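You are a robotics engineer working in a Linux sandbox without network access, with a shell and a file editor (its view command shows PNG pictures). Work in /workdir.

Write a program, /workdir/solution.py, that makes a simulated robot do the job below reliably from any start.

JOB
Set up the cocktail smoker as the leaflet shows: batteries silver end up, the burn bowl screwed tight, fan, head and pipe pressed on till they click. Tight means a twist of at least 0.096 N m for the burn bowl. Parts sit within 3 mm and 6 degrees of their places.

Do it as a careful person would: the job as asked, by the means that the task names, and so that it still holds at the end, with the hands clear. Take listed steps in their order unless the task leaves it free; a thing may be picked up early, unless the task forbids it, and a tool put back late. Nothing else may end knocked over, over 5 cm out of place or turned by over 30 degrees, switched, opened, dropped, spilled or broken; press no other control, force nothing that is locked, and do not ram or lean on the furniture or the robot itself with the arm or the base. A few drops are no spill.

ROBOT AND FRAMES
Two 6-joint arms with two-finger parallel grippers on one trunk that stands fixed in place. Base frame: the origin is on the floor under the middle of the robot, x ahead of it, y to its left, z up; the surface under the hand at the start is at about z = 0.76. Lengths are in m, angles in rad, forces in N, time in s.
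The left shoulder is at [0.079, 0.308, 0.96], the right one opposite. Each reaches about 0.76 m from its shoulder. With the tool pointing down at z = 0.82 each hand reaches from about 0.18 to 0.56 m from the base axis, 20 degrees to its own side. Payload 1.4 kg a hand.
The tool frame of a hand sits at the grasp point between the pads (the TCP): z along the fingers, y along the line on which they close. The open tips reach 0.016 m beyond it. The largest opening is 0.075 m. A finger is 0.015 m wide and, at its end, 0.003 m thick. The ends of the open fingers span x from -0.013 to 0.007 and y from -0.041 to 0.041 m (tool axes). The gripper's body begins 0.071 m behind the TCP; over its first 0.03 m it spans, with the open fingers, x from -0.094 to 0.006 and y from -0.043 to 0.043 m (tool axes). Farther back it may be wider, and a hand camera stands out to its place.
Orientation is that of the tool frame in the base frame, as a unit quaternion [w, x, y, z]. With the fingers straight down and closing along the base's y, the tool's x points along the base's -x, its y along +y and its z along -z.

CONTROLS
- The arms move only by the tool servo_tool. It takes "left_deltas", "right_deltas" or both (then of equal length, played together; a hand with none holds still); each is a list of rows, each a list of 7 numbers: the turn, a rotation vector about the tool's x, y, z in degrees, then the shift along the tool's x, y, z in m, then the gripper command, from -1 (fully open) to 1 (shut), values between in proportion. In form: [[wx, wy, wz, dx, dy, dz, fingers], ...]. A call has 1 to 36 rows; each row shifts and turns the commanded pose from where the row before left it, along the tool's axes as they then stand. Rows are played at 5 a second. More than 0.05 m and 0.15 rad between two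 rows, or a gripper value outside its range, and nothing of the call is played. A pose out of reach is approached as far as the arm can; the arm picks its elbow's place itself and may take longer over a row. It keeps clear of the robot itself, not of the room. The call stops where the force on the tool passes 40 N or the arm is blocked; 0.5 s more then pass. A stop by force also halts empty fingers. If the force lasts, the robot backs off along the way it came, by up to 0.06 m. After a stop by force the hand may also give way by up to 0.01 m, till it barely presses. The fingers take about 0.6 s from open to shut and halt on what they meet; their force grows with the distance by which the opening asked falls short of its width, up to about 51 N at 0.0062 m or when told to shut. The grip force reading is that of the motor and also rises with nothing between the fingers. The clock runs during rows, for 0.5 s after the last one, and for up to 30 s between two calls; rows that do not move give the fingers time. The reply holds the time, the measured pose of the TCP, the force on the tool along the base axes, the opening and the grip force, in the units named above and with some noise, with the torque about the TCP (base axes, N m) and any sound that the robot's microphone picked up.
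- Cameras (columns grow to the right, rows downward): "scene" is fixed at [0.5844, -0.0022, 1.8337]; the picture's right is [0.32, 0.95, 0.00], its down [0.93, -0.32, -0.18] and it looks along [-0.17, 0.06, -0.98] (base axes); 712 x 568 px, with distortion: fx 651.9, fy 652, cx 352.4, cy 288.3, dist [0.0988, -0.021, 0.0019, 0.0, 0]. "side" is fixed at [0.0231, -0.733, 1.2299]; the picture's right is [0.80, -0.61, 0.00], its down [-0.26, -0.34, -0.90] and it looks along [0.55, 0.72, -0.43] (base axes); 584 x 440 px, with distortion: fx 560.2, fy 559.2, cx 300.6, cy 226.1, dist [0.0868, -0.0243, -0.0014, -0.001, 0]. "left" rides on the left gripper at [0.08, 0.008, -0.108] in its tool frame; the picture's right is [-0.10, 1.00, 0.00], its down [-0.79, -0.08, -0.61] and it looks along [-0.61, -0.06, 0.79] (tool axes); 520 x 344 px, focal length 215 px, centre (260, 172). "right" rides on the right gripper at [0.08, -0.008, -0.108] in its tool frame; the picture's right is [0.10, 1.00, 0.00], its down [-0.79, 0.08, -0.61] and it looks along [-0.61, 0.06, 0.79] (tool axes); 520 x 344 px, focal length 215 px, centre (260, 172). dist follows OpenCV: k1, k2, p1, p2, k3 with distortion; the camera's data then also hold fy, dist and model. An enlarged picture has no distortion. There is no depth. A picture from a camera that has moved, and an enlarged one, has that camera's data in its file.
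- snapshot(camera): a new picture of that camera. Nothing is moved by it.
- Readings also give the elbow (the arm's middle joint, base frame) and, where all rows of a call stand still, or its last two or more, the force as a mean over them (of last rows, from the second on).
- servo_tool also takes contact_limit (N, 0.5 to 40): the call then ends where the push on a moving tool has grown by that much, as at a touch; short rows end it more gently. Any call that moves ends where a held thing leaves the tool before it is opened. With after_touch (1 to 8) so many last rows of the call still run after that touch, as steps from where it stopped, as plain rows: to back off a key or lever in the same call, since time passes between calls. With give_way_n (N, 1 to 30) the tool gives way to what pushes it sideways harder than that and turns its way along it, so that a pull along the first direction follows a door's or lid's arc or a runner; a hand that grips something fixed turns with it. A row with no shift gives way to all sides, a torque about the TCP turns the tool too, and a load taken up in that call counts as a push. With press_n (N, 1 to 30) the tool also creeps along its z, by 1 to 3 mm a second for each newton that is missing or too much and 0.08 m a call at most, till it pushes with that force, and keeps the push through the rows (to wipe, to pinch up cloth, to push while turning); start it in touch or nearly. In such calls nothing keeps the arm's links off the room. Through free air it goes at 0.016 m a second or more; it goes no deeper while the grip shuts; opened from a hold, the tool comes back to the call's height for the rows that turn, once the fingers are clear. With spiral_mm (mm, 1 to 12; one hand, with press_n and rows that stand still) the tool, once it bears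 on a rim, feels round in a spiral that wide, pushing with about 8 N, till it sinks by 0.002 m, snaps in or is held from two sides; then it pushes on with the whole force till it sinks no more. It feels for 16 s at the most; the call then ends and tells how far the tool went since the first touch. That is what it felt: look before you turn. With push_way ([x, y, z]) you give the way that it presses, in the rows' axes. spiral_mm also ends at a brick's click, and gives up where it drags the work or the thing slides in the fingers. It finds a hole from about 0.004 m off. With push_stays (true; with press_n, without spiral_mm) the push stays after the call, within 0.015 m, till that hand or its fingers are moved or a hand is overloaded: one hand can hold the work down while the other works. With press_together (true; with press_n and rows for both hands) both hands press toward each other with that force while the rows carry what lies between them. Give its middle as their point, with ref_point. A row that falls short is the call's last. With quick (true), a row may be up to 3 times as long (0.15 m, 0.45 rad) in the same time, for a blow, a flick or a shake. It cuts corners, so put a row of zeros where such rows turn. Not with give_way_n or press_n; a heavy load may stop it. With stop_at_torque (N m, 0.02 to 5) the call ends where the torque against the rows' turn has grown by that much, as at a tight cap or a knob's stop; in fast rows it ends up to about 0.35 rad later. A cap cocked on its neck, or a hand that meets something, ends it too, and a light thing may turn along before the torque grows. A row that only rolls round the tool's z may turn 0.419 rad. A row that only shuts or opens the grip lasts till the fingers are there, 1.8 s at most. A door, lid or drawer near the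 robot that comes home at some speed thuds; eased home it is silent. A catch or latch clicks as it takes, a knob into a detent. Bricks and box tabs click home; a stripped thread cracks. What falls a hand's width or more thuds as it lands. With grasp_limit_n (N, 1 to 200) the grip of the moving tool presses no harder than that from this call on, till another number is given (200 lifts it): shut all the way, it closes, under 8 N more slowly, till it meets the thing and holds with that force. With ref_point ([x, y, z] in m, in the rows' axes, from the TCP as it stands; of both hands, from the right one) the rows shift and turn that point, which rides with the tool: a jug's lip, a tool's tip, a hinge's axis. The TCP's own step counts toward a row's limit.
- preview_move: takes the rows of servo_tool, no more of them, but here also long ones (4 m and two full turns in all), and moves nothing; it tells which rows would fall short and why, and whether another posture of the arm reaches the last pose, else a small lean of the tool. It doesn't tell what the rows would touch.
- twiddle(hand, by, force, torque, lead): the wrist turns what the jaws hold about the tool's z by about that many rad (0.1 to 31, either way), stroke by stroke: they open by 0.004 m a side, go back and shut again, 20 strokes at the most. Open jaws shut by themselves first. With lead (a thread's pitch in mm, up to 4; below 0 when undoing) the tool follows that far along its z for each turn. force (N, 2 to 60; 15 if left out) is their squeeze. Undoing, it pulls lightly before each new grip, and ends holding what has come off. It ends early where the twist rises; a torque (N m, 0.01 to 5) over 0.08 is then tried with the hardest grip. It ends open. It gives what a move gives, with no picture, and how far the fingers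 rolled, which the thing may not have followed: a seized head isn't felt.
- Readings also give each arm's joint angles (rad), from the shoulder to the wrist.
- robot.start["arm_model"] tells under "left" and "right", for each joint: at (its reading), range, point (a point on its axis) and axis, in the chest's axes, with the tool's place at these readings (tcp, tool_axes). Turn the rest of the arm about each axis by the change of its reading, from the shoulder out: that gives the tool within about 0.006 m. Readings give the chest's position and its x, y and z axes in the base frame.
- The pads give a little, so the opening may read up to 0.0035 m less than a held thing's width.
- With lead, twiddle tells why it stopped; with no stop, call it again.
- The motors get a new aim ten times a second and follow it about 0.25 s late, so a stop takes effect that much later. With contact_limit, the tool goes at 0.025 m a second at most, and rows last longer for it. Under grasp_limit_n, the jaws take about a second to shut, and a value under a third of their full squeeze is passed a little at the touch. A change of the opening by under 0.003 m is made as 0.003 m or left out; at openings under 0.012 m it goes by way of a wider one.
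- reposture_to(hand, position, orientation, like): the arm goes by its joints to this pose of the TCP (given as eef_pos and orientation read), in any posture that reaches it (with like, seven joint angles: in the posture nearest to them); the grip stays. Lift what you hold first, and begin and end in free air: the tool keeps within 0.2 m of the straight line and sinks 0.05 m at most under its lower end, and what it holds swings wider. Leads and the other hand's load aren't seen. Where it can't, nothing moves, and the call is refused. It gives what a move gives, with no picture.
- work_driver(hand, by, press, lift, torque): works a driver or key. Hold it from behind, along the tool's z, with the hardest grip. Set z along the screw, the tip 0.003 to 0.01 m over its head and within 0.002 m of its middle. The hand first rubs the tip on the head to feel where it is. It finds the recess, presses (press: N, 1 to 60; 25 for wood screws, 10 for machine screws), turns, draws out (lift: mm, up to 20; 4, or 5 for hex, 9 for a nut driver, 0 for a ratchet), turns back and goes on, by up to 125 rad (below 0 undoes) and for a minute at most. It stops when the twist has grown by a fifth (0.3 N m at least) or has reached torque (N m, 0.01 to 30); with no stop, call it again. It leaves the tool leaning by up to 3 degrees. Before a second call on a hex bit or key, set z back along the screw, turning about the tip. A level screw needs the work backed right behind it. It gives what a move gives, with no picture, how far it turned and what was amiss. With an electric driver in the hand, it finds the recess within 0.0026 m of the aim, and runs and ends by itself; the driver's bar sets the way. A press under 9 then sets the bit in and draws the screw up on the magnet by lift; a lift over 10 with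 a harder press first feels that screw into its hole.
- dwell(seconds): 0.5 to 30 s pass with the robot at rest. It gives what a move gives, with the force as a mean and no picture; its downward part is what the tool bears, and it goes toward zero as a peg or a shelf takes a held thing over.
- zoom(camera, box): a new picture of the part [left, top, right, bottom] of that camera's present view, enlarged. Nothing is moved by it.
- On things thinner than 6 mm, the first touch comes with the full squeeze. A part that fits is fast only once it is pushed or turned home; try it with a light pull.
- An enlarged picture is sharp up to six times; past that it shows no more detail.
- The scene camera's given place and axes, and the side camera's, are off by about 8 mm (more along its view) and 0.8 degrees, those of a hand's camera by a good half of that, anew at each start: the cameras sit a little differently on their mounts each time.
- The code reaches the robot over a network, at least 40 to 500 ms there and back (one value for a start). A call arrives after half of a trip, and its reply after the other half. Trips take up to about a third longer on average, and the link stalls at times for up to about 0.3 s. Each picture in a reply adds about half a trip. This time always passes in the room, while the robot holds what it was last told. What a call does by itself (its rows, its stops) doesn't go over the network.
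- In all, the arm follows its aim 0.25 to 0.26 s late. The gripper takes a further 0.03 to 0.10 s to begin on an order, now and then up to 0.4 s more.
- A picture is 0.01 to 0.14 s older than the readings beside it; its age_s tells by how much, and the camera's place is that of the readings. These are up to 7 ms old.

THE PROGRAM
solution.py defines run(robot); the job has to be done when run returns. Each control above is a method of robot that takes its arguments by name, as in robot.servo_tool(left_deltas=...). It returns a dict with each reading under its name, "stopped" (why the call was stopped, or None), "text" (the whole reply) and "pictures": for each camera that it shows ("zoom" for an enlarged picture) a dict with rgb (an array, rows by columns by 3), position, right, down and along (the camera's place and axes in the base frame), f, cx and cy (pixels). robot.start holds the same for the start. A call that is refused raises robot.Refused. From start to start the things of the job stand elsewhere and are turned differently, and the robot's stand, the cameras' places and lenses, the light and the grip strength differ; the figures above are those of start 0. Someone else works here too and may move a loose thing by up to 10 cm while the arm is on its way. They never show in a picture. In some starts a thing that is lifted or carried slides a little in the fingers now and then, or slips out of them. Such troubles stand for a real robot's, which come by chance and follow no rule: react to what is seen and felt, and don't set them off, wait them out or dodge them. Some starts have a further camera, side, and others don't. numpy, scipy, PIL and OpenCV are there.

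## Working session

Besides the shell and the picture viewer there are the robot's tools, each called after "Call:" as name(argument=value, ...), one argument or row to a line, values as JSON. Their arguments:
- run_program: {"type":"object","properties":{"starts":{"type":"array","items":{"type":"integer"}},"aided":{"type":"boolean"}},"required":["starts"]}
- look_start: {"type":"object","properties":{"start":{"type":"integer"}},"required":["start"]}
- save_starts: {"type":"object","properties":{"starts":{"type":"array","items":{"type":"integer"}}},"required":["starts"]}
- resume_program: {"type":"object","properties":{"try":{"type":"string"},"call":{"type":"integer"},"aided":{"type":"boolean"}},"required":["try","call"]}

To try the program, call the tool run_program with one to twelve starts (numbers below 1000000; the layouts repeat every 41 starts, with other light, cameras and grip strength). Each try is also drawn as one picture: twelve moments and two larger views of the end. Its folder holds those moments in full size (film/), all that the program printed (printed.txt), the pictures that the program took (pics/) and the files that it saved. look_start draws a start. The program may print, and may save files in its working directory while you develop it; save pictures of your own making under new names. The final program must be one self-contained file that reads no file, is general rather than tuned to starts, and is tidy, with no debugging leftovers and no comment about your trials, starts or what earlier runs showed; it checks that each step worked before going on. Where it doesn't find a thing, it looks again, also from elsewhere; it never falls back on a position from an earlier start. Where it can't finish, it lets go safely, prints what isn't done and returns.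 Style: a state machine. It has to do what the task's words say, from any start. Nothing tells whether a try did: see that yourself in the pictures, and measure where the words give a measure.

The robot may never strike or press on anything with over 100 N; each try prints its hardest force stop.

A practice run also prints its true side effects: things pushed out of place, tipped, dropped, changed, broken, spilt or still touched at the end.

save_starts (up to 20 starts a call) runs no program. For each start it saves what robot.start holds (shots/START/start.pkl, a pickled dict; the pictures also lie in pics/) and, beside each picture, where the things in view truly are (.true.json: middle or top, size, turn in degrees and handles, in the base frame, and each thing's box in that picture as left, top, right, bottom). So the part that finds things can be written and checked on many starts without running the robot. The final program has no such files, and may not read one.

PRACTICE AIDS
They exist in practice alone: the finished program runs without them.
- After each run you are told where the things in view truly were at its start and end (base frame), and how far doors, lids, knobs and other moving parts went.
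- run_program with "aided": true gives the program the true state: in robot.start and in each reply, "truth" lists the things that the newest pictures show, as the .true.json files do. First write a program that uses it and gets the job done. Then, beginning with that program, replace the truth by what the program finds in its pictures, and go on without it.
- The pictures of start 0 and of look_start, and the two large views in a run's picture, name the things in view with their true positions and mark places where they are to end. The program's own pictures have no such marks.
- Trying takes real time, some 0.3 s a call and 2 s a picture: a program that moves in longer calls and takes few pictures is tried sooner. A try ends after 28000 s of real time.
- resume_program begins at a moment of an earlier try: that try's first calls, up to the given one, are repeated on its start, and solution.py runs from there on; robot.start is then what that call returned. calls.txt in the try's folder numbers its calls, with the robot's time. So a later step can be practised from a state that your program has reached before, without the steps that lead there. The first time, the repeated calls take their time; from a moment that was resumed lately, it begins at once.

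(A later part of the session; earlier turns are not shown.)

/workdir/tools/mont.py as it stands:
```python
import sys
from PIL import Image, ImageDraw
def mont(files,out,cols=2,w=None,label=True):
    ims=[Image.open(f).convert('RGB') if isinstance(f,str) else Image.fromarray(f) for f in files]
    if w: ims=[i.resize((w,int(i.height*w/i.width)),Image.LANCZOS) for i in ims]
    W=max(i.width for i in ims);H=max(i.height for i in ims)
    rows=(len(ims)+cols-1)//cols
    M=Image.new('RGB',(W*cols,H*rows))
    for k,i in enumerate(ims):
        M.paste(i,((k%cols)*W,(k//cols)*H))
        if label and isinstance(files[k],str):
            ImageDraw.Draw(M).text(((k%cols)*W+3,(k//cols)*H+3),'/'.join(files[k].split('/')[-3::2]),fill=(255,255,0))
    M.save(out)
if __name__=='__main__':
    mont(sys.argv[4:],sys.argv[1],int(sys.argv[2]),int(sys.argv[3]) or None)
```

```bash
cd /workdir; head -c 9000 runs/003_start0/printed.txt; ls runs/003_start0/pics | head -30
```

```text
['Refused', '_answer', '_n', 'start']
zero t 0.8 real 0.48 [0.319, -0.2309, 0.9889] [-0.002, 0.001, 1.0, 0.003] [-0.2, 0.1, -0.1] [0.22, 0.148, 0.0, 1.63, 1.365, 1.564, 0.223] None []
t: 0.8
left_eef_pos: [0.2923, 0.4163, 0.9868]
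left_orientation: [-0.003, -0.001, 1.0, 0.006]
left_force: [0.0, 0.0, 0.6]
left_mean force: [0.01, -0.09, 0.09]
left_moment: [0.0, -0.02, -0.02]
left_grip_width: 0.075
left_grip_force: 0.0
left_joint angles: [-0.391, 0.105, 0.0, 1.688, 1.349, 1.585, -0.389]
left_elbow: [0.1041, 0.3179, 1.223]
right_eef_pos: [0.319, -0.2309, 0.9889]
right_orientation: [-0.002, 0.001, 1.0, 0.003]
right_force: [-0.2, 0.1, -0.1]
right_mean force: [0.29, -0.41, -0.13]
right_moment: [0.02, 0.0, 0.02]
right_grip_width: 0.075
right_grip_force: 0.0
right_joint angles: [0.22, 0.148, 0.0, 1.63, 1.365, 1.564, 0.223]
right_elbow: [0.1178, -0.287, 1.2211]
right joints allow a turn about the tool's z of: [1.92, -2.443]
chest position: [-0.0001, -0.0001, 0.96]
chest axes: [[1.0, 0.0, 0.0], [0.0, 1.0, 0.0], [0.0, 0.0, 1.0]]
dict_keys(['stopped', 'text', 't', 'left_eef_pos', 'left_orientation', 'left_force', 'left_mean force', 'left_moment', 'left_grip_width', 'left_grip_force', 'left_joint angles', 'left_elbow', 'right_eef_pos', 'right_orientation', 'right_force', 'right_mean force', 'right_moment', 'right_grip_width', 'right_grip_force', 'right_joint angles', 'right_elbow', "right joints allow a turn about the tool's z of", 'chest position', 'chest axes', 'pictures'])
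zero t 2.1 real 0.62 [0.319, -0.2309, 0.9889] [-0.002, 0.001, 1.0, 0.003] [-1.1, -0.8, -0.3] [0.22, 0.148, 0.0, 1.63, 1.365, 1.564, 0.223] None []
zero t 3.3 real 0.61 [0.319, -0.2309, 0.9889] [-0.002, 0.001, 1.0, 0.003] [-0.3, 0.1, -0.3] [0.22, 0.148, 0.0, 1.63, 1.365, 1.564, 0.223] None []
fwd40 t 4.3 real 0.58 [0.3574, -0.2298, 0.989] [0.0, 0.001, 1.0, 0.004] [-3.9, -0.3, -1.3] [0.199, 0.295, 0.0, 1.45, 1.396, 1.564, 0.201] None []
fwd40 t 5.4 real 0.55 [0.3972, -0.2298, 0.9897] [0.001, 0.001, 1.0, 0.004] [-3.6, 0.0, -1.6] [0.178, 0.459, 0.0, 1.218, 1.461, 1.564, 0.18] None []
fwd40 t 6.4 real 0.84 [0.4266, -0.2294, 0.9895] [0.003, 0.002, 1.0, 0.004] [-2.4, -0.3, -1.3] [0.168, 0.595, 0.0, 1.011, 1.529, 1.564, 0.171] None []
dwell t 9.0 real 1.24 [0.4267, -0.2294, 0.9895] [0.004, 0.002, 1.0, 0.003] [-3.7, -0.4, -1.0] [0.168, 0.595, 0.0, 1.011, 1.529, 1.564, 0.171] None []
0 2mm t 9.8 real 0.46 [0.4264, -0.2296, 0.9891] [0.003, 0.002, 1.0, 0.004] [2.3, 0.4, 0.7] [0.168, 0.593, 0.0, 1.014, 1.527, 1.564, 0.169] None []
0 2mm t 10.7 real 0.45 [0.4244, -0.2297, 0.9868] [-0.002, 0.001, 1.0, 0.002] [2.3, 0.0, 1.0] [0.168, 0.593, 0.0, 1.028, 1.524, 1.564, 0.171] None []
0 2mm t 11.5 real 0.68 [0.4223, -0.2298, 0.9835] [-0.006, 0.001, 1.0, 0.002] [3.7, 1.0, 1.5] [0.168, 0.588, 0.0, 1.047, 1.517, 1.564, 0.171] None []
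0 2mm t 12.3 real 0.46 [0.4205, -0.2303, 0.9845] [-0.005, 0.001, 1.0, 0.002] [3.6, -0.2, 1.0] [0.168, 0.578, 0.0, 1.061, 1.513, 1.564, 0.171] None []
0 2mm t 13.2 real 0.46 [0.419, -0.2304, 0.9839] [-0.005, 0.001, 1.0, 0.002] [2.3, -0.4, 0.6] [0.168, 0.571, 0.0, 1.075, 1.506, 1.564, 0.171] None []
0 2mm t 14.0 real 0.45 [0.4161, -0.2304, 0.9841] [-0.005, 0.001, 1.0, 0.002] [2.4, 1.0, 0.3] [0.169, 0.557, 0.0, 1.094, 1.499, 1.564, 0.171] None []
0 -2mm t 14.8 real 0.47 [0.4162, -0.2308, 0.9841] [-0.006, 0.001, 1.0, 0.002] [-0.8, 0.1, -0.8] [0.168, 0.559, 0.0, 1.094, 1.501, 1.564, 0.169] None []
0 -2mm t 15.7 real 0.46 [0.419, -0.2308, 0.9868] [0.0, 0.002, 1.0, 0.003] [-3.4, -0.9, -1.4] [0.168, 0.56, 0.0, 1.079, 1.503, 1.564, 0.169] None []
0 -2mm t 16.5 real 0.67 [0.4212, -0.2303, 0.9901] [0.004, 0.002, 1.0, 0.004] [-0.6, 0.2, -0.2] [0.168, 0.564, 0.0, 1.058, 1.51, 1.564, 0.169] None []
0 -2mm t 17.4 real 0.51 [0.4228, -0.23, 0.9896] [0.003, 0.001, 1.0, 0.003] [-3.3, -1.2, -1.6] [0.168, 0.572, 0.0, 1.045, 1.515, 1.564, 0.171] None []
0 -2mm t 18.3 real 0.47 [0.4252, -0.2297, 0.9894] [0.004, 0.002, 1.0, 0.003] [-3.1, -0.2, -1.1] [0.168, 0.583, 0.0, 1.03, 1.518, 1.564, 0.169] None []
0 -2mm t 19.1 real 0.46 [0.4274, -0.2294, 0.9888] [0.004, 0.001, 1.0, 0.004] [-3.0, -0.3, -1.2] [0.168, 0.595, 0.0, 1.014, 1.524, 1.564, 0.169] None []
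1 2mm t 19.9 real 0.48 [0.4266, -0.2284, 0.9887] [0.003, 0.0, 1.0, 0.004] [-2.7, -0.4, -1.2] [0.169, 0.595, 0.0, 1.014, 1.525, 1.564, 0.171] None []
1 2mm t 20.8 real 0.48 [0.4264, -0.2278, 0.9892] [0.004, 0.0, 1.0, 0.003] [-2.2, -0.3, -0.9] [0.171, 0.595, 0.0, 1.012, 1.527, 1.564, 0.171] None []
1 2mm t 21.6 real 0.68 [0.4269, -0.2269, 0.9886] [0.004, 0.001, 1.0, 0.003] [-2.0, -1.5, -2.1] [0.173, 0.597, 0.0, 1.009, 1.527, 1.564, 0.175] None []
1 2mm t 22.4 real 0.48 [0.4265, -0.2246, 0.9887] [0.003, 0.0, 1.0, 0.003] [-2.1, -0.6, -0.6] [0.18, 0.599, 0.0, 1.009, 1.527, 1.564, 0.18] None []
1 2mm t 23.2 real 0.45 [0.427, -0.2229, 0.9896] [0.003, 0.0, 1.0, 0.004] [-3.9, -0.9, -2.0] [0.182, 0.602, 0.0, 1.0, 1.531, 1.564, 0.183] None []
1 2mm t 24.1 real 0.45 [0.4272, -0.2205, 0.9894] [0.003, 0.0, 1.0, 0.004] [-2.5, -1.4, -1.6] [0.188, 0.604, 0.0, 0.997, 1.532, 1.564, 0.188] None []
1 -2mm t 24.9 real 0.47 [0.4275, -0.2213, 0.9893] [0.004, 0.001, 1.0, 0.004] [-0.2, 0.4, -2.0] [0.187, 0.604, 0.0, 0.997, 1.532, 1.564, 0.188] None []
1 -2mm t 25.7 real 0.47 [0.4276, -0.2225, 0.9894] [0.004, 0.001, 1.0, 0.004] [-0.2, -0.8, -0.5] [0.183, 0.604, 0.0, 0.997, 1.531, 1.564, 0.187] None []
1 -2mm t 26.6 real 0.46 [0.4276, -0.2231, 0.9892] [0.003, 0.001, 1.0, 0.004] [-1.1, 0.2, -0.2] [0.182, 0.604, 0.0, 0.997, 1.532, 1.564, 0.183] None []
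1 -2mm t 27.4 real 0.71 [0.4279, -0.2246, 0.9893] [0.004, 0.001, 1.0, 0.004] [-0.8, 0.7, -0.1] [0.178, 0.604, 0.0, 0.998, 1.531, 1.564, 0.18] None []
1 -2mm t 28.2 real 0.47 [0.4283, -0.2266, 0.9892] [0.004, 0.001, 1.0, 0.004] [-0.4, 0.2, -0.5] [0.173, 0.604, 0.0, 0.998, 1.531, 1.564, 0.175] None []
1 -2mm t 29.0 real 0.47 [0.4286, -0.229, 0.989] [0.003, 0.002, 1.0, 0.004] [1.0, 0.5, 0.3] [0.168, 0.604, 0.0, 0.998, 1.531, 1.564, 0.171] None []
2 2mm t 29.9 real 0.46 [0.4277, -0.2291, 0.9866] [0.001, 0.002, 1.0, 0.004] [2.0, 1.0, -0.6] [0.168, 0.602, 0.0, 1.011, 1.525, 1.564, 0.171] None []
2 2mm t 30.7 real 0.46 [0.4276, -0.2294, 0.9839] [0.0, 0.002, 1.0, 0.004] [2.0, 0.8, 0.8] [0.168, 0.602, 0.0, 1.023, 1.517, 1.564, 0.169] None []
2 2mm t 31.5 real 0.46 [0.4282, -0.2294, 0.9831] [0.001, 0.002, 1.0, 0.004] [0.8, 0.5, 0.7] [0.168, 0.602, 0.0, 1.026, 1.511, 1.564, 0.169] None []
2 2mm t 32.4 real 0.44 [0.4281, -0.2297, 0.9795] [-0.001, 0.001, 1.0, 0.003] [0.5, -0.1, 0.4] [0.166, 0.602, 0.0, 1.042, 1.499, 1.564, 0.169] None []
2 2mm t 33.2 real 0.65 [0.4281, -0.2296, 0.9774] [-0.001, 0.001, 1.0, 0.003] [0.7, 0.4, 1.6] [0.166, 0.6, 0.0, 1.051, 1.491, 1.564, 0.169] None []
2 2mm t 34.0 real 0.44 [0.4276, -0.2295, 0.9742] [-0.003, 0.001, 1.0, 0.002] [2.3, 0.9, 0.8] [0.168, 0.6, 0.0, 1.066, 1.48, 1.564, 0.169] None []
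2 -2mm t 34.9 real 0.42 [0.4274, -0.2296, 0.9743] [-0.003, 0.001, 1.0, 0.003] [-0.6, -0.1, -0.2] [0.166, 0.6, 0.0, 1.065, 1.482, 1.564, 0.169] None []
2 -2mm t 35.7 real 0.42 [0.4273, -0.2299, 0.9757] [-0.003, 0.001, 1.0, 0.003] [-1.1, -0.5, -1.7] [0.166, 0.602, 0.0, 1.058, 1.489, 1.564, 0.169] None []
2 -2mm t 36.5 real 0.41 [0.4273, -0.2296, 0.9771] [-0.003, 0.001, 1.0, 0.003] [-0.4, -0.1, -1.3] [0.166, 0.602, 0.0, 1.051, 1.494, 1.564, 0.169] None []
2 -2mm t 37.3 real 0.42 [0.4269, -0.2298, 0.9802] [-0.004, 0.001, 1.0, 0.003] [-2.3, -0.6, -1.5] [0.166, 0.602, 0.0, 1.04, 1.504, 1.564, 0.169] None []
2 -2mm t 38.2 real 0.45 [0.4268, -0.2298, 0.982] [-0.003, 0.001, 1.0, 0.003] [-1.3, 0.5, -1.0] [0.166, 0.602, 0.0, 1.031, 1.513, 1.564, 0.169] None []
2 -2mm t 39.0 real 0.65 [0.4271, -0.2298, 0.9845] [-0.002, 0.001, 1.0, 0.003] [-1.7, 0.6, -0.2] [0.166, 0.602, 0.0, 1.019, 1.522, 1.564, 0.169] None []
{'stopped': None, 'text': 'right hand would fall short: row 1 (row 1: joint 4 at its end (1 is at the shoulder); short by 0.196 m and 0.0 rad; no clear posture reaches the last pose from here)', 'right hand would fall short': 'row 1 (row 1: joint 4 at its end (1 is at the shoulder); short by 0.196 m and 0.0 rad; no clear posture reaches the last pose from here)', 'pictures': {}} 0.15477824211120605
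taken dict_keys(['stopped', 'text', 'taken', 'pictures']) 0.30089569091796875
4.30 times; it has an f, cx and cy of its own dict_keys(['stopped', 'text', '4.30 times; it has an f, cx and cy of its own', 'pictures']) 0.29526591300964355 {'position': array([ 0.3486, -0.2387,  1.0931]), 'right': array([-0.0947,  0.9955,  0.007 ]), 'down': array([0.789 , 0.0708, 0.6104]), 'along': array([ 0.6071,  0.0633, -0.7921]), 'f': 926.4, 'cx': 260.0, 'cy': 223.6, 'age_s': 0.104, 'rgb': (344, 520, 3)}
1.72 times; it has an f, cx and cy of its own dict_keys(['stopped', 'text', '1.72 times; it has an f, cx and cy of its own', 'pictures']) 0.3004467487335205 {'position': array([ 0.3486, -0.2387,  1.0931]), 'right': array([-0.0947,  0.9955,  0.007 ]), 'down': array([0.789 , 0.0708, 0.6104]), 'along': array([ 0.6071,  0.0633, -0.7921]), 'f': 370.000_left.json
000_left.png
000_right.json
000_right.png
000_scene.json
000_scene.png
000_side.json
000_side.png
052_right.json
052_right.png
053_zoom.json
053_zoom.png
054_zoom.json
054_zoom.png
055_zoom.json
055_zoom.png
```

```bash
cd /workdir; cat > tools/kin_test.py <<'E'
import pickle,numpy as np,re
from scipy.spatial.transform import Rotation as Rot
np.set_printoptions(precision=4,suppress=True,linewidth=200)
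def fk(m,q):
    R=np.eye(3);p=np.zeros(3);pts=[];axs=[]
    for i in range(7):
        a=np.array(m['axis'][i]);c=np.array(m['point'][i])
        pts.append(R@c+p);axs.append(R@a)
        if np.linalg.norm(a)<.5: continue
        r=Rot.from_rotvec(a/np.linalg.norm(a)*(q[i]-m['at'][i])).as_matrix()
        p=p+R@(c-r@c);R=R@r
    return R@np.array(m['tcp'])+p,R@np.array(m['tool_axes']).T,np.array(pts),np.array(axs)
for s in (0,1,2):
    d=pickle.load(open(f'shots/{s}/start.pkl','rb'))
    for h in('left','right'):
        m=d['arm_model'][h]
        p,R,pts,axs=fk(m,[0,0,0,np.pi/2,np.pi/2,np.pi/2,0])
        print(s,h,p,R.ravel()); print(pts.ravel()); print(axs.ravel())
E
python3 tools/kin_test.py
```

```text
0 left [0.281  0.3    0.0837] [-1.     -0.0001  0.0001  0.      1.      0.     -0.0001  0.     -1.    ]
[ 0.06    0.3    -0.0409  0.08    0.3    -0.      0.08    0.3    -0.      0.08    0.3     0.264   0.325   0.3001  0.324   0.3645  0.3     0.25    0.325   0.3     0.2147]
[ 0.      0.     -1.     -0.0001  1.      0.      0.      0.      0.     -0.0001  1.      0.     -0.0001  1.      0.      1.      0.0001  0.0001 -0.0001 -0.      1.    ]
0 right [ 0.281  -0.3     0.0837] [-1.      0.0001 -0.0001  0.0001  1.     -0.0001  0.0001 -0.0001 -1.    ]
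[ 0.06   -0.3    -0.0409  0.08   -0.3     0.      0.08   -0.3     0.      0.08   -0.3     0.264   0.325  -0.3     0.324   0.3645 -0.3     0.2499  0.3251 -0.3     0.2147]
[ 0.      0.      1.     -0.      1.      0.      0.      0.      0.     -0.      1.      0.     -0.      1.      0.     -1.     -0.      0.0001 -0.0001 -0.0001 -1.    ]
1 left [0.281  0.3    0.0837] [-1.     -0.0001  0.0001 -0.0001  1.      0.0001 -0.0001  0.0001 -1.    ]
[ 0.06    0.3    -0.0409  0.08    0.3     0.      0.08    0.3     0.      0.08    0.3     0.264   0.325   0.3     0.324   0.3645  0.3001  0.25    0.325   0.3     0.2147]
[ 0.      0.     -1.      0.      1.      0.      0.      0.      0.      0.      1.     -0.      0.      1.      0.      1.     -0.      0.0001 -0.0001 -0.0001  1.    ]
1 right [ 0.281  -0.2999  0.0837] [-1.     -0.0002  0.     -0.0002  1.      0.0001  0.      0.0001 -1.    ]
[ 0.06   -0.3    -0.0409  0.08   -0.3    -0.      0.08   -0.3    -0.      0.08   -0.3     0.264   0.325  -0.3     0.324   0.3645 -0.3     0.25    0.325  -0.3     0.2147]
[ 0.      0.      1.     -0.0001  1.      0.      0.      0.      0.     -0.0001  1.     -0.     -0.0001  1.     -0.     -1.     -0.     -0.      0.      0.0001 -1.    ]
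2 left [0.281  0.3    0.0837] [-1.      0.     -0.0001  0.0001  1.      0.0001  0.0001  0.0001 -1.    ]
[ 0.06    0.3    -0.0409  0.08    0.2999  0.      0.08    0.2999  0.      0.0801  0.2999  0.264   0.325   0.2999  0.324   0.3645  0.3     0.2499  0.325   0.3     0.2147]
[ 0.      0.     -1.     -0.      1.      0.      0.      0.      0.     -0.      1.      0.     -0.      1.      0.      1.      0.     -0.0001  0.0001 -0.0001  1.    ]
2 right [ 0.281  -0.3     0.0837] [-1.     -0.0001  0.     -0.0001  1.      0.     -0.      0.     -1.    ]
[ 0.06   -0.3    -0.0409  0.08   -0.3     0.      0.08   -0.3     0.      0.08   -0.3     0.264   0.325  -0.3     0.324   0.3645 -0.3     0.25    0.325  -0.3     0.2147]
[ 0.  0.  1.  0.  1.  0.  0.  0.  0.  0.  1.  0.  0.  1. -0. -1.  0. -0.  0.  0. -1.]
```

```bash
cd /workdir; mkdir -p src exp; cat > src/kin.py <<'E'
import numpy as np
from scipy.spatial.transform import Rotation as Rot

UP = np.array([0.0, 0.0, 1.0])
SIDE = {"left": 1.0, "right": -1.0}
FLIP = np.diag([-1.0, 1.0, -1.0])
Q_MIN = np.array([-2.583, -1.536, 0.035, -1.536, 0.035, -2.059])
Q_MAX = np.array([3.019, 2.059, 3.054, 1.536, 3.107, 2.059])
UPPER, FORE, FORE_BEND = 0.264, np.hypot(0.245, 0.06), np.arctan2(0.06, 0.245)
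WRIST, HAND = 0.074, np.array([0.044, 0.0, 0.1663])


def rot(v):
    return Rot.from_rotvec(v).as_matrix()


def rotvec(R):
    return Rot.from_matrix(R).as_rotvec()


def rx(a):
    c, s = np.cos(a), np.sin(a)
    return np.array([[1, 0, 0], [0, c, -s], [0, s, c]])


def ry(a):
    c, s = np.cos(a), np.sin(a)
    return np.array([[c, 0, s], [0, 1, 0], [-s, 0, c]])


def rz(a):
    c, s = np.cos(a), np.sin(a)
    return np.array([[c, -s, 0], [s, c, 0], [0, 0, 1]])


def pose(R=np.eye(3), p=(0, 0, 0)):
    T = np.eye(4)
    T[:3, :3], T[:3, 3] = R, p
    return T


def inv(T):
    return pose(T[:3, :3].T, -T[:3, :3].T @ T[:3, 3])


def apply(T, p):
    return np.asarray(p) @ T[:3, :3].T + T[:3, 3]


def wrap(a):
    return (a + np.pi) % (2 * np.pi) - np.pi


def shoulder(hand):
    return np.array([0.06, 0.3 * SIDE[hand], 0.96])


def chain(hand, q):
    """Tool pose, and the point and axis of each joint, at joint angles q."""
    s = SIDE[hand]
    R1 = rz(-s * q[0])
    p2 = shoulder(hand) + R1 @ [0.02, 0, 0]
    R2 = R1 @ ry(q[1])
    p3 = p2 + R2 @ [0, 0, UPPER]
    R3 = R2 @ ry(q[2] - np.pi / 2)
    p4 = p3 + R3 @ [0.245, 0, 0.06]
    R4 = R3 @ ry(q[3] - np.pi / 2)
    p5 = p4 + R4 @ [0, 0, -WRIST]
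    R5 = R4 @ rx(s * (q[4] - np.pi / 2))
    R = R5 @ rz(s * q[5]) @ FLIP
    points = np.array([shoulder(hand), p2, p3, p4, p5, p5])
    axes = np.array([-s * UP, R1[:, 1], R1[:, 1], R1[:, 1], s * R4[:, 0], s * R5[:, 2]])
    return pose(R, p5 + R @ HAND), points, axes


def fk(hand, q):
    return chain(hand, q)[0]


def jacobian(hand, q):
    T, points, axes = chain(hand, q)
    return np.vstack([np.cross(axes, T[:3, 3] - points).T, axes.T])


def ik(hand, T):
    """Elbow-up joint angles for a tool pose, or None beyond the arm's length."""
    s = SIDE[hand]
    w = T[:3, 3] - T[:3, :3] @ HAND - shoulder(hand)
    swing = np.arctan2(w[1], w[0])
    M = rz(-swing) @ T[:3, :3] @ FLIP
    pitch, lean, roll = np.arctan2(M[0, 2], M[2, 2]), -np.arcsin(np.clip(M[1, 2], -1, 1)), np.arctan2(M[1, 0], M[1, 1])
    r = np.hypot(w[0], w[1]) - 0.02 + WRIST * np.sin(pitch)
    z = w[2] + WRIST * np.cos(pitch)
    c = (r * r + z * z - UPPER ** 2 - FORE ** 2) / (2 * UPPER * FORE)
    if abs(c) > 1:
        return None
    bend = np.arccos(c)
    q2 = np.arctan2(r, z) - np.arctan2(FORE * np.sin(bend), UPPER + FORE * np.cos(bend))
    q3 = bend + FORE_BEND
    return np.array([-s * swing, q2, q3, pitch + np.pi - q2 - q3, np.pi / 2 + s * lean, s * roll])


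def tool_axes(heading, tilt):
    """Fingers down, leaning forward by tilt in the direction heading, closing level across it."""
    return rz(heading) @ ry(-tilt) @ FLIP


def read_pose(reply, hand):
    w, x, y, z = reply[hand + "_orientation"]
    return pose(Rot.from_quat([x, y, z, w]).as_matrix(), reply[hand + "_eef_pos"])


def read_joints(reply, hand):
    return np.delete(np.array(reply[hand + "_joint angles"], float), 2)
E
cat > tools/kin_test.py <<'E'
import sys,pickle;sys.path.insert(0,'src')
from kin import *
np.set_printoptions(precision=4,suppress=True,linewidth=200)
for s in (0,1,2):
    d=pickle.load(open(f'shots/{s}/start.pkl','rb'))
    for h in('left','right'):
        q=read_joints(d,h);T=read_pose(d,h)
        print(fk(h,q)[:3,3]-T[:3,3],rotvec(fk(h,q)[:3,:3]@T[:3,:3].T),ik(h,T)-q)
rng=np.random.default_rng(0)
for h in('left','right'):
    q=np.array([.3,.6,1.2,.9,1.2,.7]);print(ik(h,fk(h,q)))
# least tilt for reach r at height z with elbow bend>=0.5 and q4<=1.45
for roll in(0,90):
  print('heading off radial',roll)
  for z in (0.78,0.82,0.86,0.90,0.94,0.98):
    row=[]
    for r in np.arange(.35,.70,.03):
        for t in range(0,80,2):
            R=rz(0)@ry(-np.radians(t))@rz(np.radians(roll))@FLIP
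            q=ik('right',pose(R,shoulder('right')*[1,1,0]+[r,0,z]))
            if q is not None and q[2]-FORE_BEND>.45 and q[3]<1.47: break
        row.append(t)
    print(z,row)
print(np.arange(.35,.70,.03))
E
python3 tools/kin_test.py
```

```text
[-0.0001  0.0001  0.0002] [ 0.001  -0.0002 -0.    ] [ 0.      0.0005  0.0005 -0.0004 -0.0008  0.0001]
[-0.     -0.0003  0.0004] [ 0.0003 -0.0011 -0.001 ] [ 0.001   0.0014 -0.0001 -0.0002  0.0001 -0.    ]
[ 0.0001 -0.0001  0.0002] [-0.0002  0.0004  0.002 ] [ 0.0003 -0.0007  0.0015 -0.001   0.0004 -0.0017]
[-0.0003 -0.0001 -0.    ] [0.0003 0.0012 0.001 ] [ 0.0006 -0.0003  0.     -0.0008 -0.0007  0.0016]
[-0.0001  0.0001 -0.0001] [-0.0009 -0.001  -0.    ] [ 0.0002  0.0019 -0.0026  0.0021  0.      0.0003]
[0.0003 0.0006 0.0002] [ 0.0008 -0.0015  0.002 ] [-0.0016  0.0014 -0.0006 -0.0001  0.0015  0.0003]
[0.3 0.6 1.2 0.9 1.2 0.7]
[0.3 0.6 1.2 0.9 1.2 0.7]
heading off radial 0
0.78 [0, 0, 0, 0, 0, 6, 14, 20, 28, 36, 42, 52]
0.82 [0, 0, 0, 0, 2, 8, 16, 22, 30, 36, 44, 52]
0.86 [0, 0, 0, 0, 4, 10, 18, 24, 32, 38, 46, 54]
0.9 [0, 0, 0, 0, 8, 14, 20, 28, 34, 40, 48, 56]
0.94 [0, 0, 0, 4, 12, 18, 24, 32, 38, 44, 50, 58]
0.98 [0, 2, 6, 10, 16, 22, 30, 36, 42, 48, 54, 62]
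heading off radial 90
0.78 [0, 0, 0, 0, 0, 0, 4, 12, 18, 26, 34, 42]
0.82 [0, 0, 0, 0, 0, 0, 6, 12, 20, 26, 34, 42]
0.86 [0, 0, 0, 0, 0, 0, 8, 14, 22, 28, 36, 44]
0.9 [0, 0, 0, 0, 0, 4, 10, 18, 24, 32, 38, 46]
0.94 [0, 0, 0, 0, 2, 8, 14, 22, 28, 34, 42, 50]
0.98 [0, 0, 2, 4, 8, 12, 20, 26, 32, 38, 46, 52]
[0.35 0.38 0.41 0.44 0.47 0.5  0.53 0.56 0.59 0.62 0.65 0.68]
```

```bash
cd /workdir; cat > exp/base.py <<'E'
import pickle,time
np.set_printoptions(precision=4,suppress=True,linewidth=200)
class Dev:
    def __init__(s,robot):
        s.robot=robot; s.last=robot.start
        s.cmd={h:read_pose(s.last,h) for h in SIDE}; s.grip={h:-1.0 for h in SIDE}; s.log=[]; s.pics=[]
        s.truth=robot.start.get('truth')
    def find(s,name):
        return [t for t in s.truth if t['name']==name]
    def rows(s,h,Ts,grip=None):
        rows=[];c=s.cmd[h]
        if grip is not None: s.grip[h]=grip
        for T in Ts:
            D=inv(c)@T
            rows.append([*np.degrees(rotvec(D[:3,:3])),*D[:3,3],s.grip[h]]);c=T
        s.cmd[h]=c
        return [[float(v) for v in r] for r in rows]
    def play(s,h,Ts,grip=None,**kw):
        rows=s.rows(h,Ts,grip)
        for i in range(0,len(rows),36):
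            r=s.robot.servo_tool(**{h+'_deltas':rows[i:i+36]},**kw); s.last=r
            s.log.append((h,s.cmd[h].copy(),{k:v for k,v in r.items() if k!='pictures'}))
            if r['stopped']: print('STOP',r['stopped']);break
        return r
    def line(s,h,T,step=.03,hold=1,**kw):
        A=s.cmd[h];w=rotvec(T[:3,:3]@A[:3,:3].T);d=T[:3,3]-A[:3,3]
        n=int(max(np.linalg.norm(d)/step,np.linalg.norm(w)/.11))+1
        return s.play(h,[pose(rot(w*k/n)@A[:3,:3],A[:3,3]+d*k/n) for k in range(1,n+1)]+[T]*hold,**kw)
    def joint(s,h,T,hold=1,**kw):
        a=ik(h,s.cmd[h]);b=ik(h,T);n=int(np.abs(b-a).max()/.05)+1
        return s.play(h,[fk(h,a+(b-a)*k/n) for k in range(1,n+1)]+[T]*hold,**kw)
    def shot(s,cam,box=None,tag=''):
        r=s.robot.zoom(camera=cam,box=[float(b) for b in box]) if box is not None else s.robot.snapshot(camera=cam)
        p=dict(list(r['pictures'].values())[0]);p['cam']=cam;p['tag']=tag;p['truth']=r.get('truth')
        p['read']={k:v for k,v in s.last.items() if k not in('pictures','text')};p['cmd']={h:s.cmd[h].copy() for h in SIDE}
        s.pics.append(p);return p
    def save(s):
        pickle.dump((s.log,s.pics,s.truth),open('data.pkl','wb'))
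def proj(p,X):
    d=np.asarray(X)-p['position'];return np.array([p['cx']+p['f']*(d@p['right'])/(d@p['along']),p['cy']+p['f']*(d@p['down'])/(d@p['along'])]).T
def boxat(p,X,zoom):
    u=proj(p,X);H,W=p['rgb'].shape[:2];w,h=W/zoom/2,H/zoom/2
    u=np.clip(u,[w,h],[W-w,H-h]);return [u[0]-w,u[1]-h,u[0]+w,u[1]+h]
def radial(h,p):
    d=np.asarray(p)-shoulder(h);return np.arctan2(d[1],d[0])
E
cat > exp/e1.py <<'E'
def run(robot):
    D=Dev(robot)
    b=D.find('smoker board')[0];B=pose(rz(np.radians(b['yaw'])),[*b['centre'][:2],.76])
    unit=apply(B,[.09,0,.08]);ring=apply(B,[-.055,0,.02])
    home={h:D.cmd[h].copy() for h in SIDE}
    p=[.2,.42,1.0];D.joint('left',pose(tool_axes(radial('left',p),0),p))
    p=[.2,-.42,1.0];D.joint('right',pose(tool_axes(radial('right',p),0),p))
    sc=D.shot('scene')
    D.shot('scene',boxat(sc,unit,6),'unit');D.shot('scene',boxat(sc,b['centre'],3),'board')
    if 'side' in robot.start['pictures']:
        sd=D.shot('side');D.shot('side',boxat(sd,unit,5),'unit')
    for h in('right','left'):
        tgt=unit if h=='right' else ring
        for tilt,dh,back,up in[(10,0,.12,.12),(25,0,.06,.08),(35,0,.03,.06),(45,0,.03,.05),(35,25,.05,.07),(35,-25,.05,.07),(20,50,.1,.1),(20,-50,.1,.1),(50,0,.0,.1),(0,0,.2,.12)]:
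            a=radial(h,tgt);p=np.array([*tgt[:2],.84+up])-back*np.array([np.cos(a),np.sin(a),0])
            T=pose(tool_axes(a+np.radians(dh),np.radians(tilt)),p);q=ik(h,T)
            if q is None or (q>Q_MAX-.03).any() or (q<Q_MIN+.03).any(): print('skip',h,tilt,dh,q);continue
            r=D.joint(h,T,hold=3)
            print(h,tilt,dh,q,read_joints(r,h)-q,r[h+'_mean force'])
            s=D.shot(h,None,'wide');D.shot(h,boxat(s,tgt,2.2),'zoom')
        p=[.2,.42*SIDE[h],1.0];D.joint(h,pose(tool_axes(radial(h,p),0),p))
    D.save()
E
cat src/kin.py exp/base.py exp/e1.py > solution.py
```

```text
(no output)
```

Call:
run_program(
  starts=[0,3,7],
  aided=true,
)

```text
start 0: the program ran to its end; ended at 124 s after 71 calls; force stops 0; side effects: none; picture: runs/004_start0/film.png
truly, at the start (base frame, m): battery middle [0.517, -0.176, 0.799], turned -90.0 degrees; battery middle [0.516, -0.228, 0.799], turned -90.0 degrees; oak pellet middle [0.516, -0.28, 0.789], turned -90.0 degrees; rocks glass middle [0.466, 0.255, 0.792], turned -93.0 degrees; ice ball middle [0.486, 0.369, 0.783], turned -103.0 degrees; smoke dome middle [0.651, 0.307, 0.825], turned -105.0 degrees; fan wheel middle [0.439, -0.176, 0.767], turned -88.0 degrees; smoker head middle [0.402, -0.26, 0.782], turned -96.0 degrees; burn bowl middle [0.377, -0.368, 0.773], turned -105.0 degrees; smoke pipe middle [0.623, -0.338, 0.815], turned 72.0 degrees; parts holder middle [0.516, -0.228, 0.774], turned -90.0 degrees; ice mould middle [0.486, 0.369, 0.765], turned -103.0 degrees; smoker board middle [0.546, 0.009, 0.806], turned -94.0 degrees; parts holder middle [0.623, -0.339, 0.791], turned -108.0 degrees
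truly, at the end (base frame, m): battery middle [0.517, -0.176, 0.799], turned -90.0 degrees; battery middle [0.516, -0.228, 0.799], turned -90.0 degrees; oak pellet middle [0.516, -0.28, 0.789], turned -90.0 degrees; rocks glass middle [0.466, 0.255, 0.792], turned -93.0 degrees; ice ball middle [0.486, 0.369, 0.783], turned -103.0 degrees; smoke dome middle [0.651, 0.307, 0.825], turned -105.0 degrees; fan wheel middle [0.439, -0.176, 0.767], turned -88.0 degrees; smoker head middle [0.402, -0.26, 0.782], turned -96.0 degrees; burn bowl middle [0.377, -0.368, 0.773], turned -105.0 degrees; smoke pipe middle [0.623, -0.338, 0.815], turned 72.0 degrees; ice mould middle [0.486, 0.369, 0.765], turned -103.0 degrees; saucer middle [0.171, -0.816, 0.93], turned 176.0 degrees; parts holder middle [0.516, -0.228, 0.774], turned -90.0 degrees
026 -0.0069  0.002   0.0058 -0.0068 -0.002 ] [-2.89, -1.26, -1.45]
right 25 0 [ 0.4286  0.5383  1.393   0.7739  1.5708 -0.    ] [-0.0006  0.0027 -0.009   0.0131 -0.0048  0.002 ] [1.5, 0.34, 0.46]
right 35 0 [0.4286 0.5249 1.5523 0.4535 1.5708 0.    ] [-0.0006  0.0091 -0.0023  0.0025 -0.0018  0.002 ] [1.7, 0.97, 0.21]
right 45 0 [0.4286 0.4337 1.8221 0.1004 1.5708 0.    ] [-0.0006  0.0133 -0.0031  0.0046  0.0002  0.003 ] [2.12, 0.79, -0.2]
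right 35 25 [ 0.3695  0.4747  1.5778  0.537   1.2946 -0.4168] [ 0.0025 -0.0087  0.0122 -0.012   0.0044  0.0048] [-2.76, -0.5, -0.52]
right 35 -25 [0.4878 0.4747 1.5778 0.537  1.847  0.4168] [-0.0028 -0.0067  0.0002  0.002  -0.007  -0.0028] [-1.14, -1.15, -0.21]
right 20 50 [ 0.4001  0.5113  1.3265  1.0817  1.2993 -0.8707] [ 0.0029 -0.0073  0.0035 -0.0017  0.0047  0.0047] [-2.5, -0.74, -1.08]
right 20 -50 [0.4571 0.5113 1.3265 1.0817 1.8423 0.8707] [-0.0011 -0.0033  0.0015 -0.0017 -0.0093 -0.0067] [-1.68, -1.09, -0.63]
right 50 0 [0.4286 0.4292 1.6708 0.169  1.5708 0.    ] [ 0.0044  0.0138 -0.0078  0.013   0.0092  0.007 ] [1.08, 0.69, -0.26]
right 0 0 [ 0.4286  0.3854  1.4428  1.3134  1.5708 -0.    ] [ 0.0004  0.0126  0.0062 -0.0044  0.0002 -0.003 ] [0.37, 0.36, -0.62]
left 10 0 [ 0.4492  0.6275  1.0619  1.2777  1.5708 -0.    ] [-0.0002 -0.0115  0.0081  0.0003  0.0002  0.005 ] [-2.0, 0.62, -0.48]
left 25 0 [ 0.4492  0.6075  1.2844  0.8134  1.5708 -0.    ] [ 0.0008  0.0105 -0.0134  0.0156  0.0022  0.    ] [1.26, -0.9, 0.69]
left 35 0 [0.4492 0.5879 1.4534 0.4894 1.5708 0.    ] [-0.0002  0.0121 -0.0034  0.0046  0.0022  0.002 ] [1.67, -0.81, -0.11]
left 45 0 [ 0.4492  0.49    1.7369  0.1293  1.5708 -0.    ] [ 0.0008  0.018  -0.0139  0.0177  0.0032  0.    ] [1.82, -0.9, -0.44]
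left 35 25 [0.5061 0.5373 1.4827 0.5689 1.8458 0.4148] [-0.0031 -0.0083  0.0043 -0.0049 -0.0078 -0.0078] [-3.15, 2.2, -0.77]
left 35 -25 [ 0.3923  0.5373  1.4827  0.5689  1.2957 -0.4148] [ 0.0017 -0.0083  0.0023 -0.0049  0.0113  0.0028] [-0.99, -0.15, 0.15]
left 20 50 [0.4766 0.5833 1.2151 1.1206 1.842  0.8696] [-0.0036 -0.0113  0.0069 -0.0086 -0.006  -0.0056] [-0.44, 0.56, 0.05]
left 20 -50 [ 0.4218  0.5833  1.2151  1.1206  1.2996 -0.8696] [ 0.0022 -0.0043 -0.0021  0.0034  0.0114  0.0076] [-2.39, 1.23, -0.97]
left 50 0 [0.4492 0.4898 1.5809 0.1982 1.5708 0.    ] [-0.0042  0.0142 -0.0069  0.0038 -0.0088 -0.009 ] [3.49, -1.43, 0.21]
left 0 0 [0.4492 0.4531 1.3463 1.3423 1.5708 0.    ] [-0.0002  0.0109  0.0077 -0.0053 -0.0018 -0.002 ] [0.07, -0.18, -0.91]

start 3: the program ran to its end; ended at 140 s after 71 calls; force stops 0; side effects: none; picture: runs/004_start3/film.png
truly, at the start (base frame, m): battery middle [0.531, -0.216, 0.799], turned -80.0 degrees; battery middle [0.54, -0.268, 0.799], turned -80.0 degrees; oak pellet middle [0.549, -0.319, 0.789], turned -80.0 degrees; rocks glass middle [0.4, 0.235, 0.792], turned -108.0 degrees; ice ball middle [0.485, 0.312, 0.783], turned -88.0 degrees; smoke dome middle [0.651, 0.309, 0.825], turned -68.0 degrees; fan wheel middle [0.412, -0.186, 0.767], turned -111.0 degrees; smoker head middle [0.414, -0.325, 0.782], turned -93.0 degrees; burn bowl middle [0.506, -0.39, 0.773], turned -108.0 degrees; smoke pipe middle [0.709, -0.353, 0.815], turned 101.0 degrees; parts holder middle [0.54, -0.268, 0.774], turned -80.0 degrees; smoker board middle [0.538, -0.008, 0.806], turned -95.0 degrees; ice mould middle [0.485, 0.312, 0.765], turned -88.0 degrees; leaflet middle [0.704, -0.022, 0.905], turned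 -94.0 degrees
truly, at the end (base frame, m): battery middle [0.531, -0.216, 0.799], turned -80.0 degrees; battery middle [0.54, -0.268, 0.799], turned -80.0 degrees; oak pellet middle [0.549, -0.319, 0.789], turned -80.0 degrees; rocks glass middle [0.4, 0.235, 0.792], turned -108.0 degrees; ice ball middle [0.485, 0.312, 0.783], turned -88.0 degrees; smoke dome middle [0.651, 0.309, 0.825], turned -68.0 degrees; fan wheel middle [0.412, -0.186, 0.767], turned -111.0 degrees; smoker head middle [0.414, -0.325, 0.782], turned -93.0 degrees; burn bowl middle [0.506, -0.39, 0.773], turned -108.0 degrees; smoke pipe middle [0.709, -0.353, 0.815], turned 101.0 degrees; ice mould middle [0.485, 0.312, 0.765], turned -88.0 degrees; saucer middle [0.152, -0.828, 0.93], turned 175.0 degrees; parts holder middle [0.54, -0.268, 0.774], turned -80.0 degrees
0068  0.001   0.0108 -0.0068 -0.002 ] [-2.92, -1.53, -1.22]
right 25 0 [ 0.4064  0.4755  1.488   0.7417  1.5708 -0.    ] [-0.0034 -0.0045 -0.008   0.0123 -0.0018  0.002 ] [1.12, 0.14, 0.8]
right 35 0 [0.4064 0.4668 1.6405 0.4234 1.5708 0.    ] [-0.0014  0.0012  0.0015  0.0076  0.0022  0.003 ] [0.97, 0.35, 0.19]
right 45 0 [ 0.4064  0.3806  1.8996  0.0759  1.5708 -0.    ] [-0.0014  0.0154 -0.0076  0.0101  0.0022  0.002 ] [2.21, 1.08, -0.31]
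right 35 25 [ 0.345   0.4167  1.6628  0.5106  1.2934 -0.4188] [-0.003  -0.0117  0.0192 -0.0136  0.0036  0.0038] [-1.71, -0.13, -0.75]
right 35 -25 [0.4678 0.4167 1.6628 0.5106 1.8482 0.4188] [ 0.0002 -0.0097  0.0072 -0.0006 -0.0052  0.0002] [-2.21, -1.5, -0.24]
right 20 50 [ 0.3768  0.4463  1.4228  1.0507  1.2991 -0.8718] [ 0.0002 -0.0043  0.0052 -0.0017  0.0049  0.0028] [-2.37, -0.64, -0.95]
right 20 -50 [0.436  0.4463 1.4228 1.0507 1.8425 0.8718] [-0.003  -0.0063  0.0062 -0.0057 -0.0045 -0.0028] [-0.06, -0.15, 0.17]
right 50 0 [ 0.4064  0.3725  1.7517  0.1447  1.5708 -0.    ] [ 0.0036  0.0095 -0.0007  0.0053  0.0072  0.002 ] [2.34, 1.32, 0.04]
right 0 0 [0.4064 0.323  1.5277 1.2908 1.5708 0.    ] [-0.0014  0.007   0.0083  0.0012  0.0052 -0.005 ] [0.03, 0.43, -1.22]
left 10 0 [0.483  0.6347 1.0503 1.2821 1.5708 0.    ] [-0.005  -0.0097 -0.0013  0.0059 -0.0018  0.002 ] [-1.24, 0.54, -0.53]
left 25 0 [0.483  0.6135 1.2747 0.817  1.5708 0.    ] [-0.001   0.0145 -0.0097  0.01    0.0022  0.002 ] [3.16, -1.47, 0.45]
left 35 0 [0.483  0.5934 1.4447 0.4927 1.5708 0.    ] [-0.      0.0126 -0.0047  0.0103  0.0022  0.002 ] [1.56, -0.43, 0.07]
left 45 0 [ 0.483   0.4948  1.7295  0.1319  1.5708 -0.    ] [-0.001   0.0182 -0.0125  0.0151 -0.0018  0.    ] [2.44, -1.32, -0.35]
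left 35 25 [0.5398 0.5427 1.4744 0.5718 1.8458 0.4147] [-0.0038 -0.0067  0.0076 -0.0148 -0.0078 -0.0077] [-1.19, 1.11, -0.1]
left 35 -25 [ 0.4263  0.5427  1.4744  0.5718  1.2958 -0.4147] [ 0.0027 -0.0047 -0.0014 -0.0008  0.0102  0.0097] [0.36, -0.63, 0.22]
left 20 50 [0.5104 0.5897 1.2051 1.1243 1.842  0.8695] [-0.0024 -0.0087  0.0099 -0.0103 -0.009  -0.0055] [-1.65, 1.25, -0.61]
left 20 -50 [ 0.4557  0.5897  1.2051  1.1243  1.2996 -0.8695] [ 0.0013 -0.0047 -0.0011 -0.0003  0.0064  0.0035] [-0.6, 0.23, -0.15]
left 50 0 [ 0.483   0.495   1.573   0.2009  1.5708 -0.    ] [-0.003   0.011  -0.007   0.0121 -0.0018 -0.003 ] [3.08, -1.3, 0.36]
left 0 0 [ 0.483   0.4589  1.3377  1.345   1.5708 -0.    ] [-0.001   0.0021  0.0273 -0.022   0.0002  0.002 ] [0.75, -0.57, -0.47]

start 7: the program ran to its end; ended at 124 s after 71 calls; force stops 0; side effects: none; picture: runs/004_start7/film.png
truly, at the start (base frame, m): battery middle [0.525, -0.087, 0.799], turned -81.0 degrees; battery middle [0.533, -0.138, 0.799], turned -81.0 degrees; oak pellet middle [0.542, -0.189, 0.789], turned -81.0 degrees; rocks glass middle [0.37, 0.267, 0.792], turned -78.0 degrees; ice ball middle [0.366, 0.417, 0.783], turned -62.0 degrees; smoke dome middle [0.531, 0.406, 0.825], turned -94.0 degrees; fan wheel middle [0.387, 0.01, 0.767], turned -73.0 degrees; smoker head middle [0.459, -0.208, 0.782], turned -87.0 degrees; burn bowl middle [0.375, -0.238, 0.773], turned -67.0 degrees; smoke pipe middle [0.659, -0.206, 0.815], turned 110.0 degrees; smoker board middle [0.516, 0.121, 0.806], turned -84.0 degrees; saucer middle [0.289, -0.757, 0.93], turned -174.0 degrees; ice mould middle [0.366, 0.417, 0.765], turned -62.0 degrees; leaflet middle [0.676, 0.122, 0.905], turned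 -83.0 degrees; top left island unit drawer middle [0.043, -0.709, 0.783], slid to 0.0 (shut 0.0, open 0.475); hibiscus bottle middle [0.587, -0.603, 0.793], turned 9.0 degrees
truly, at the end (base frame, m): battery middle [0.525, -0.087, 0.799], turned -81.0 degrees; battery middle [0.533, -0.138, 0.799], turned -81.0 degrees; oak pellet middle [0.542, -0.189, 0.789], turned -81.0 degrees; rocks glass middle [0.37, 0.267, 0.792], turned -78.0 degrees; ice ball middle [0.366, 0.417, 0.783], turned -62.0 degrees; smoke dome middle [0.531, 0.406, 0.825], turned -94.0 degrees; fan wheel middle [0.387, 0.01, 0.767], turned -73.0 degrees; smoker head middle [0.459, -0.208, 0.782], turned -87.0 degrees; burn bowl middle [0.375, -0.238, 0.773], turned -67.0 degrees; smoke pipe middle [0.659, -0.206, 0.815], turned 110.0 degrees; ice mould middle [0.366, 0.417, 0.765], turned -62.0 degrees; saucer middle [0.289, -0.757, 0.93], turned -174.0 degrees; shot glass middle [0.106, -0.786, 0.95], turned -174.0 degrees; top left island unit drawer middle [0.043, -0.709, 0.783], slid to 0.0 (shut 0.0, open 0.475)
truly, parts that move: top left island unit drawer slides from 0 (shut) to 475 (open) mm: 0 at the start, 0 to 0 on the way, 0 at the end
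 -0.0066 -0.0018  0.    ] [-1.19, -0.73, -0.55]
right 25 0 [ 0.6189  0.7373  1.07    0.898   1.5708 -0.    ] [ 0.0011  0.0117 -0.007   0.013   0.0002  0.002 ] [1.66, 1.04, -0.05]
right 35 0 [ 0.6189  0.702   1.2662  0.5625  1.5708 -0.    ] [ 0.0021  0.019  -0.0132  0.0135  0.0022  0.003 ] [2.78, 2.07, 0.39]
right 45 0 [ 0.6189  0.588   1.582   0.1862  1.5708 -0.    ] [0.0021 0.012  0.001  0.0038 0.0032 0.002 ] [2.79, 1.99, -0.26]
right 35 25 [ 0.5653  0.6497  1.3037  0.6348  1.2975 -0.4119] [ 0.0037 -0.0177  0.0193 -0.0188  0.0065  0.0089] [-1.65, -0.71, -0.26]
right 35 -25 [0.6725 0.6497 1.3037 0.6348 1.8441 0.4119] [-0.0005 -0.0127  0.0053 -0.0028 -0.0041 -0.0039] [-0.26, -0.58, 0.34]
right 20 50 [ 0.5931  0.7207  0.9904  1.2075  1.2999 -0.8679] [ 0.0069 -0.0117  0.0116 -0.0085  0.0111  0.0109] [-3.53, -1.96, -1.37]
right 20 -50 [0.6447 0.7207 0.9904 1.2075 1.8417 0.8679] [-0.0007 -0.0067  0.0076 -0.0035 -0.0077 -0.0019] [-0.63, -0.69, 0.07]
right 50 0 [ 0.6189  0.5969  1.4143  0.2577  1.5708 -0.    ] [ 0.0061  0.0141 -0.0063  0.0093  0.0102  0.01  ] [2.38, 2.09, -0.09]
right 0 0 [ 0.6189  0.5763  1.1595  1.4058  1.5708 -0.    ] [ 0.0041  0.0097  0.0045 -0.0078  0.0002  0.002 ] [-0.53, -0.56, -0.57]
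left 10 0 [0.2694 0.2944 1.5497 1.123  1.5708 0.    ] [-0.0004 -0.0084  0.0033  0.008  -0.0068 -0.    ] [-2.28, 0.75, -1.1]
left 25 0 [ 0.2694  0.3052  1.7272  0.6728  1.5708 -0.    ] [-0.0004 -0.0052 -0.0082  0.0082  0.0032  0.002 ] [1.12, -0.13, 1.03]
left 35 0 [ 0.2694  0.306   1.8683  0.3564  1.5708 -0.    ] [-0.0004 -0.008  -0.0073  0.0116  0.0002  0.003 ] [0.81, -0.22, 0.63]
left 45 0 [0.2694 0.2286 2.1059 0.0217 1.5708 0.    ] [-0.0004  0.0144 -0.0149  0.0183  0.0032  0.002 ] [2.15, -0.36, -0.07]
left 35 25 [0.3383 0.255  1.8824 0.4544 1.8521 0.4254] [-0.0063 -0.011   0.0056 -0.0004 -0.0071 -0.0084] [-1.45, 0.93, -0.39]
left 35 -25 [ 0.2004  0.255   1.8824  0.4544  1.2895 -0.4254] [ 0.0016 -0.002  -0.0024  0.0026  0.0055  0.0044] [-1.11, -0.09, -0.16]
left 20 50 [0.3027 0.2713 1.6622 0.9872 1.8433 0.8756] [-0.0047 -0.0003 -0.0002 -0.0012 -0.0033 -0.0086] [-1.81, 1.07, -0.41]
left 20 -50 [ 0.2361  0.2713  1.6622  0.9872  1.2983 -0.8756] [-0.0001  0.0027 -0.0022  0.0028  0.0037  0.0066] [0.56, -0.54, 0.15]
left 50 0 [ 0.2694  0.2123  1.9631  0.0935  1.5708 -0.    ] [-0.0094  0.0127 -0.0121  0.0115 -0.0088 -0.003 ] [2.03, -0.17, 0.09]
left 0 0 [0.2694 0.151  1.7421 1.2485 1.5708 0.    ] [-0.0024  0.001   0.0089 -0.0055  0.0052 -0.003 ] [1.03, 0.1, -0.68]
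```

```bash
cd /workdir; ls runs/004_start0; ls runs/004_start0/pics | wc -l;  cat > tools/dat.py <<'E'
import sys,pickle;sys.path.insert(0,'/workdir/src');sys.path.insert(0,'/workdir/tools')
from kin import *
from mont import mont
np.set_printoptions(precision=4,suppress=True,linewidth=200)
def load(r): return pickle.load(open(f'/workdir/runs/{r}/data.pkl','rb'))
E
python3 -c "
import sys;sys.path.insert(0,'tools')
from dat import *
log,pics,tr=load('004_start0')
print([(i,p['cam'],p['tag']) for i,p in enumerate(pics)][:9])
mont([p['rgb'] for p in pics[5:17]],'tmp/a.png',4,480)
mont([pics[1]['rgb'],pics[4]['rgb']],'tmp/b.png',2,950)
"
```

```text
calls.txt
data.pkl
film
film.png
pics
printed.txt
solution.py
98
[(0, 'scene', ''), (1, 'scene', 'unit'), (2, 'scene', 'board'), (3, 'side', ''), (4, 'side', 'unit'), (5, 'right', 'wide'), (6, 'right', 'zoom'), (7, 'right', 'wide'), (8, 'right', 'zoom')]
```

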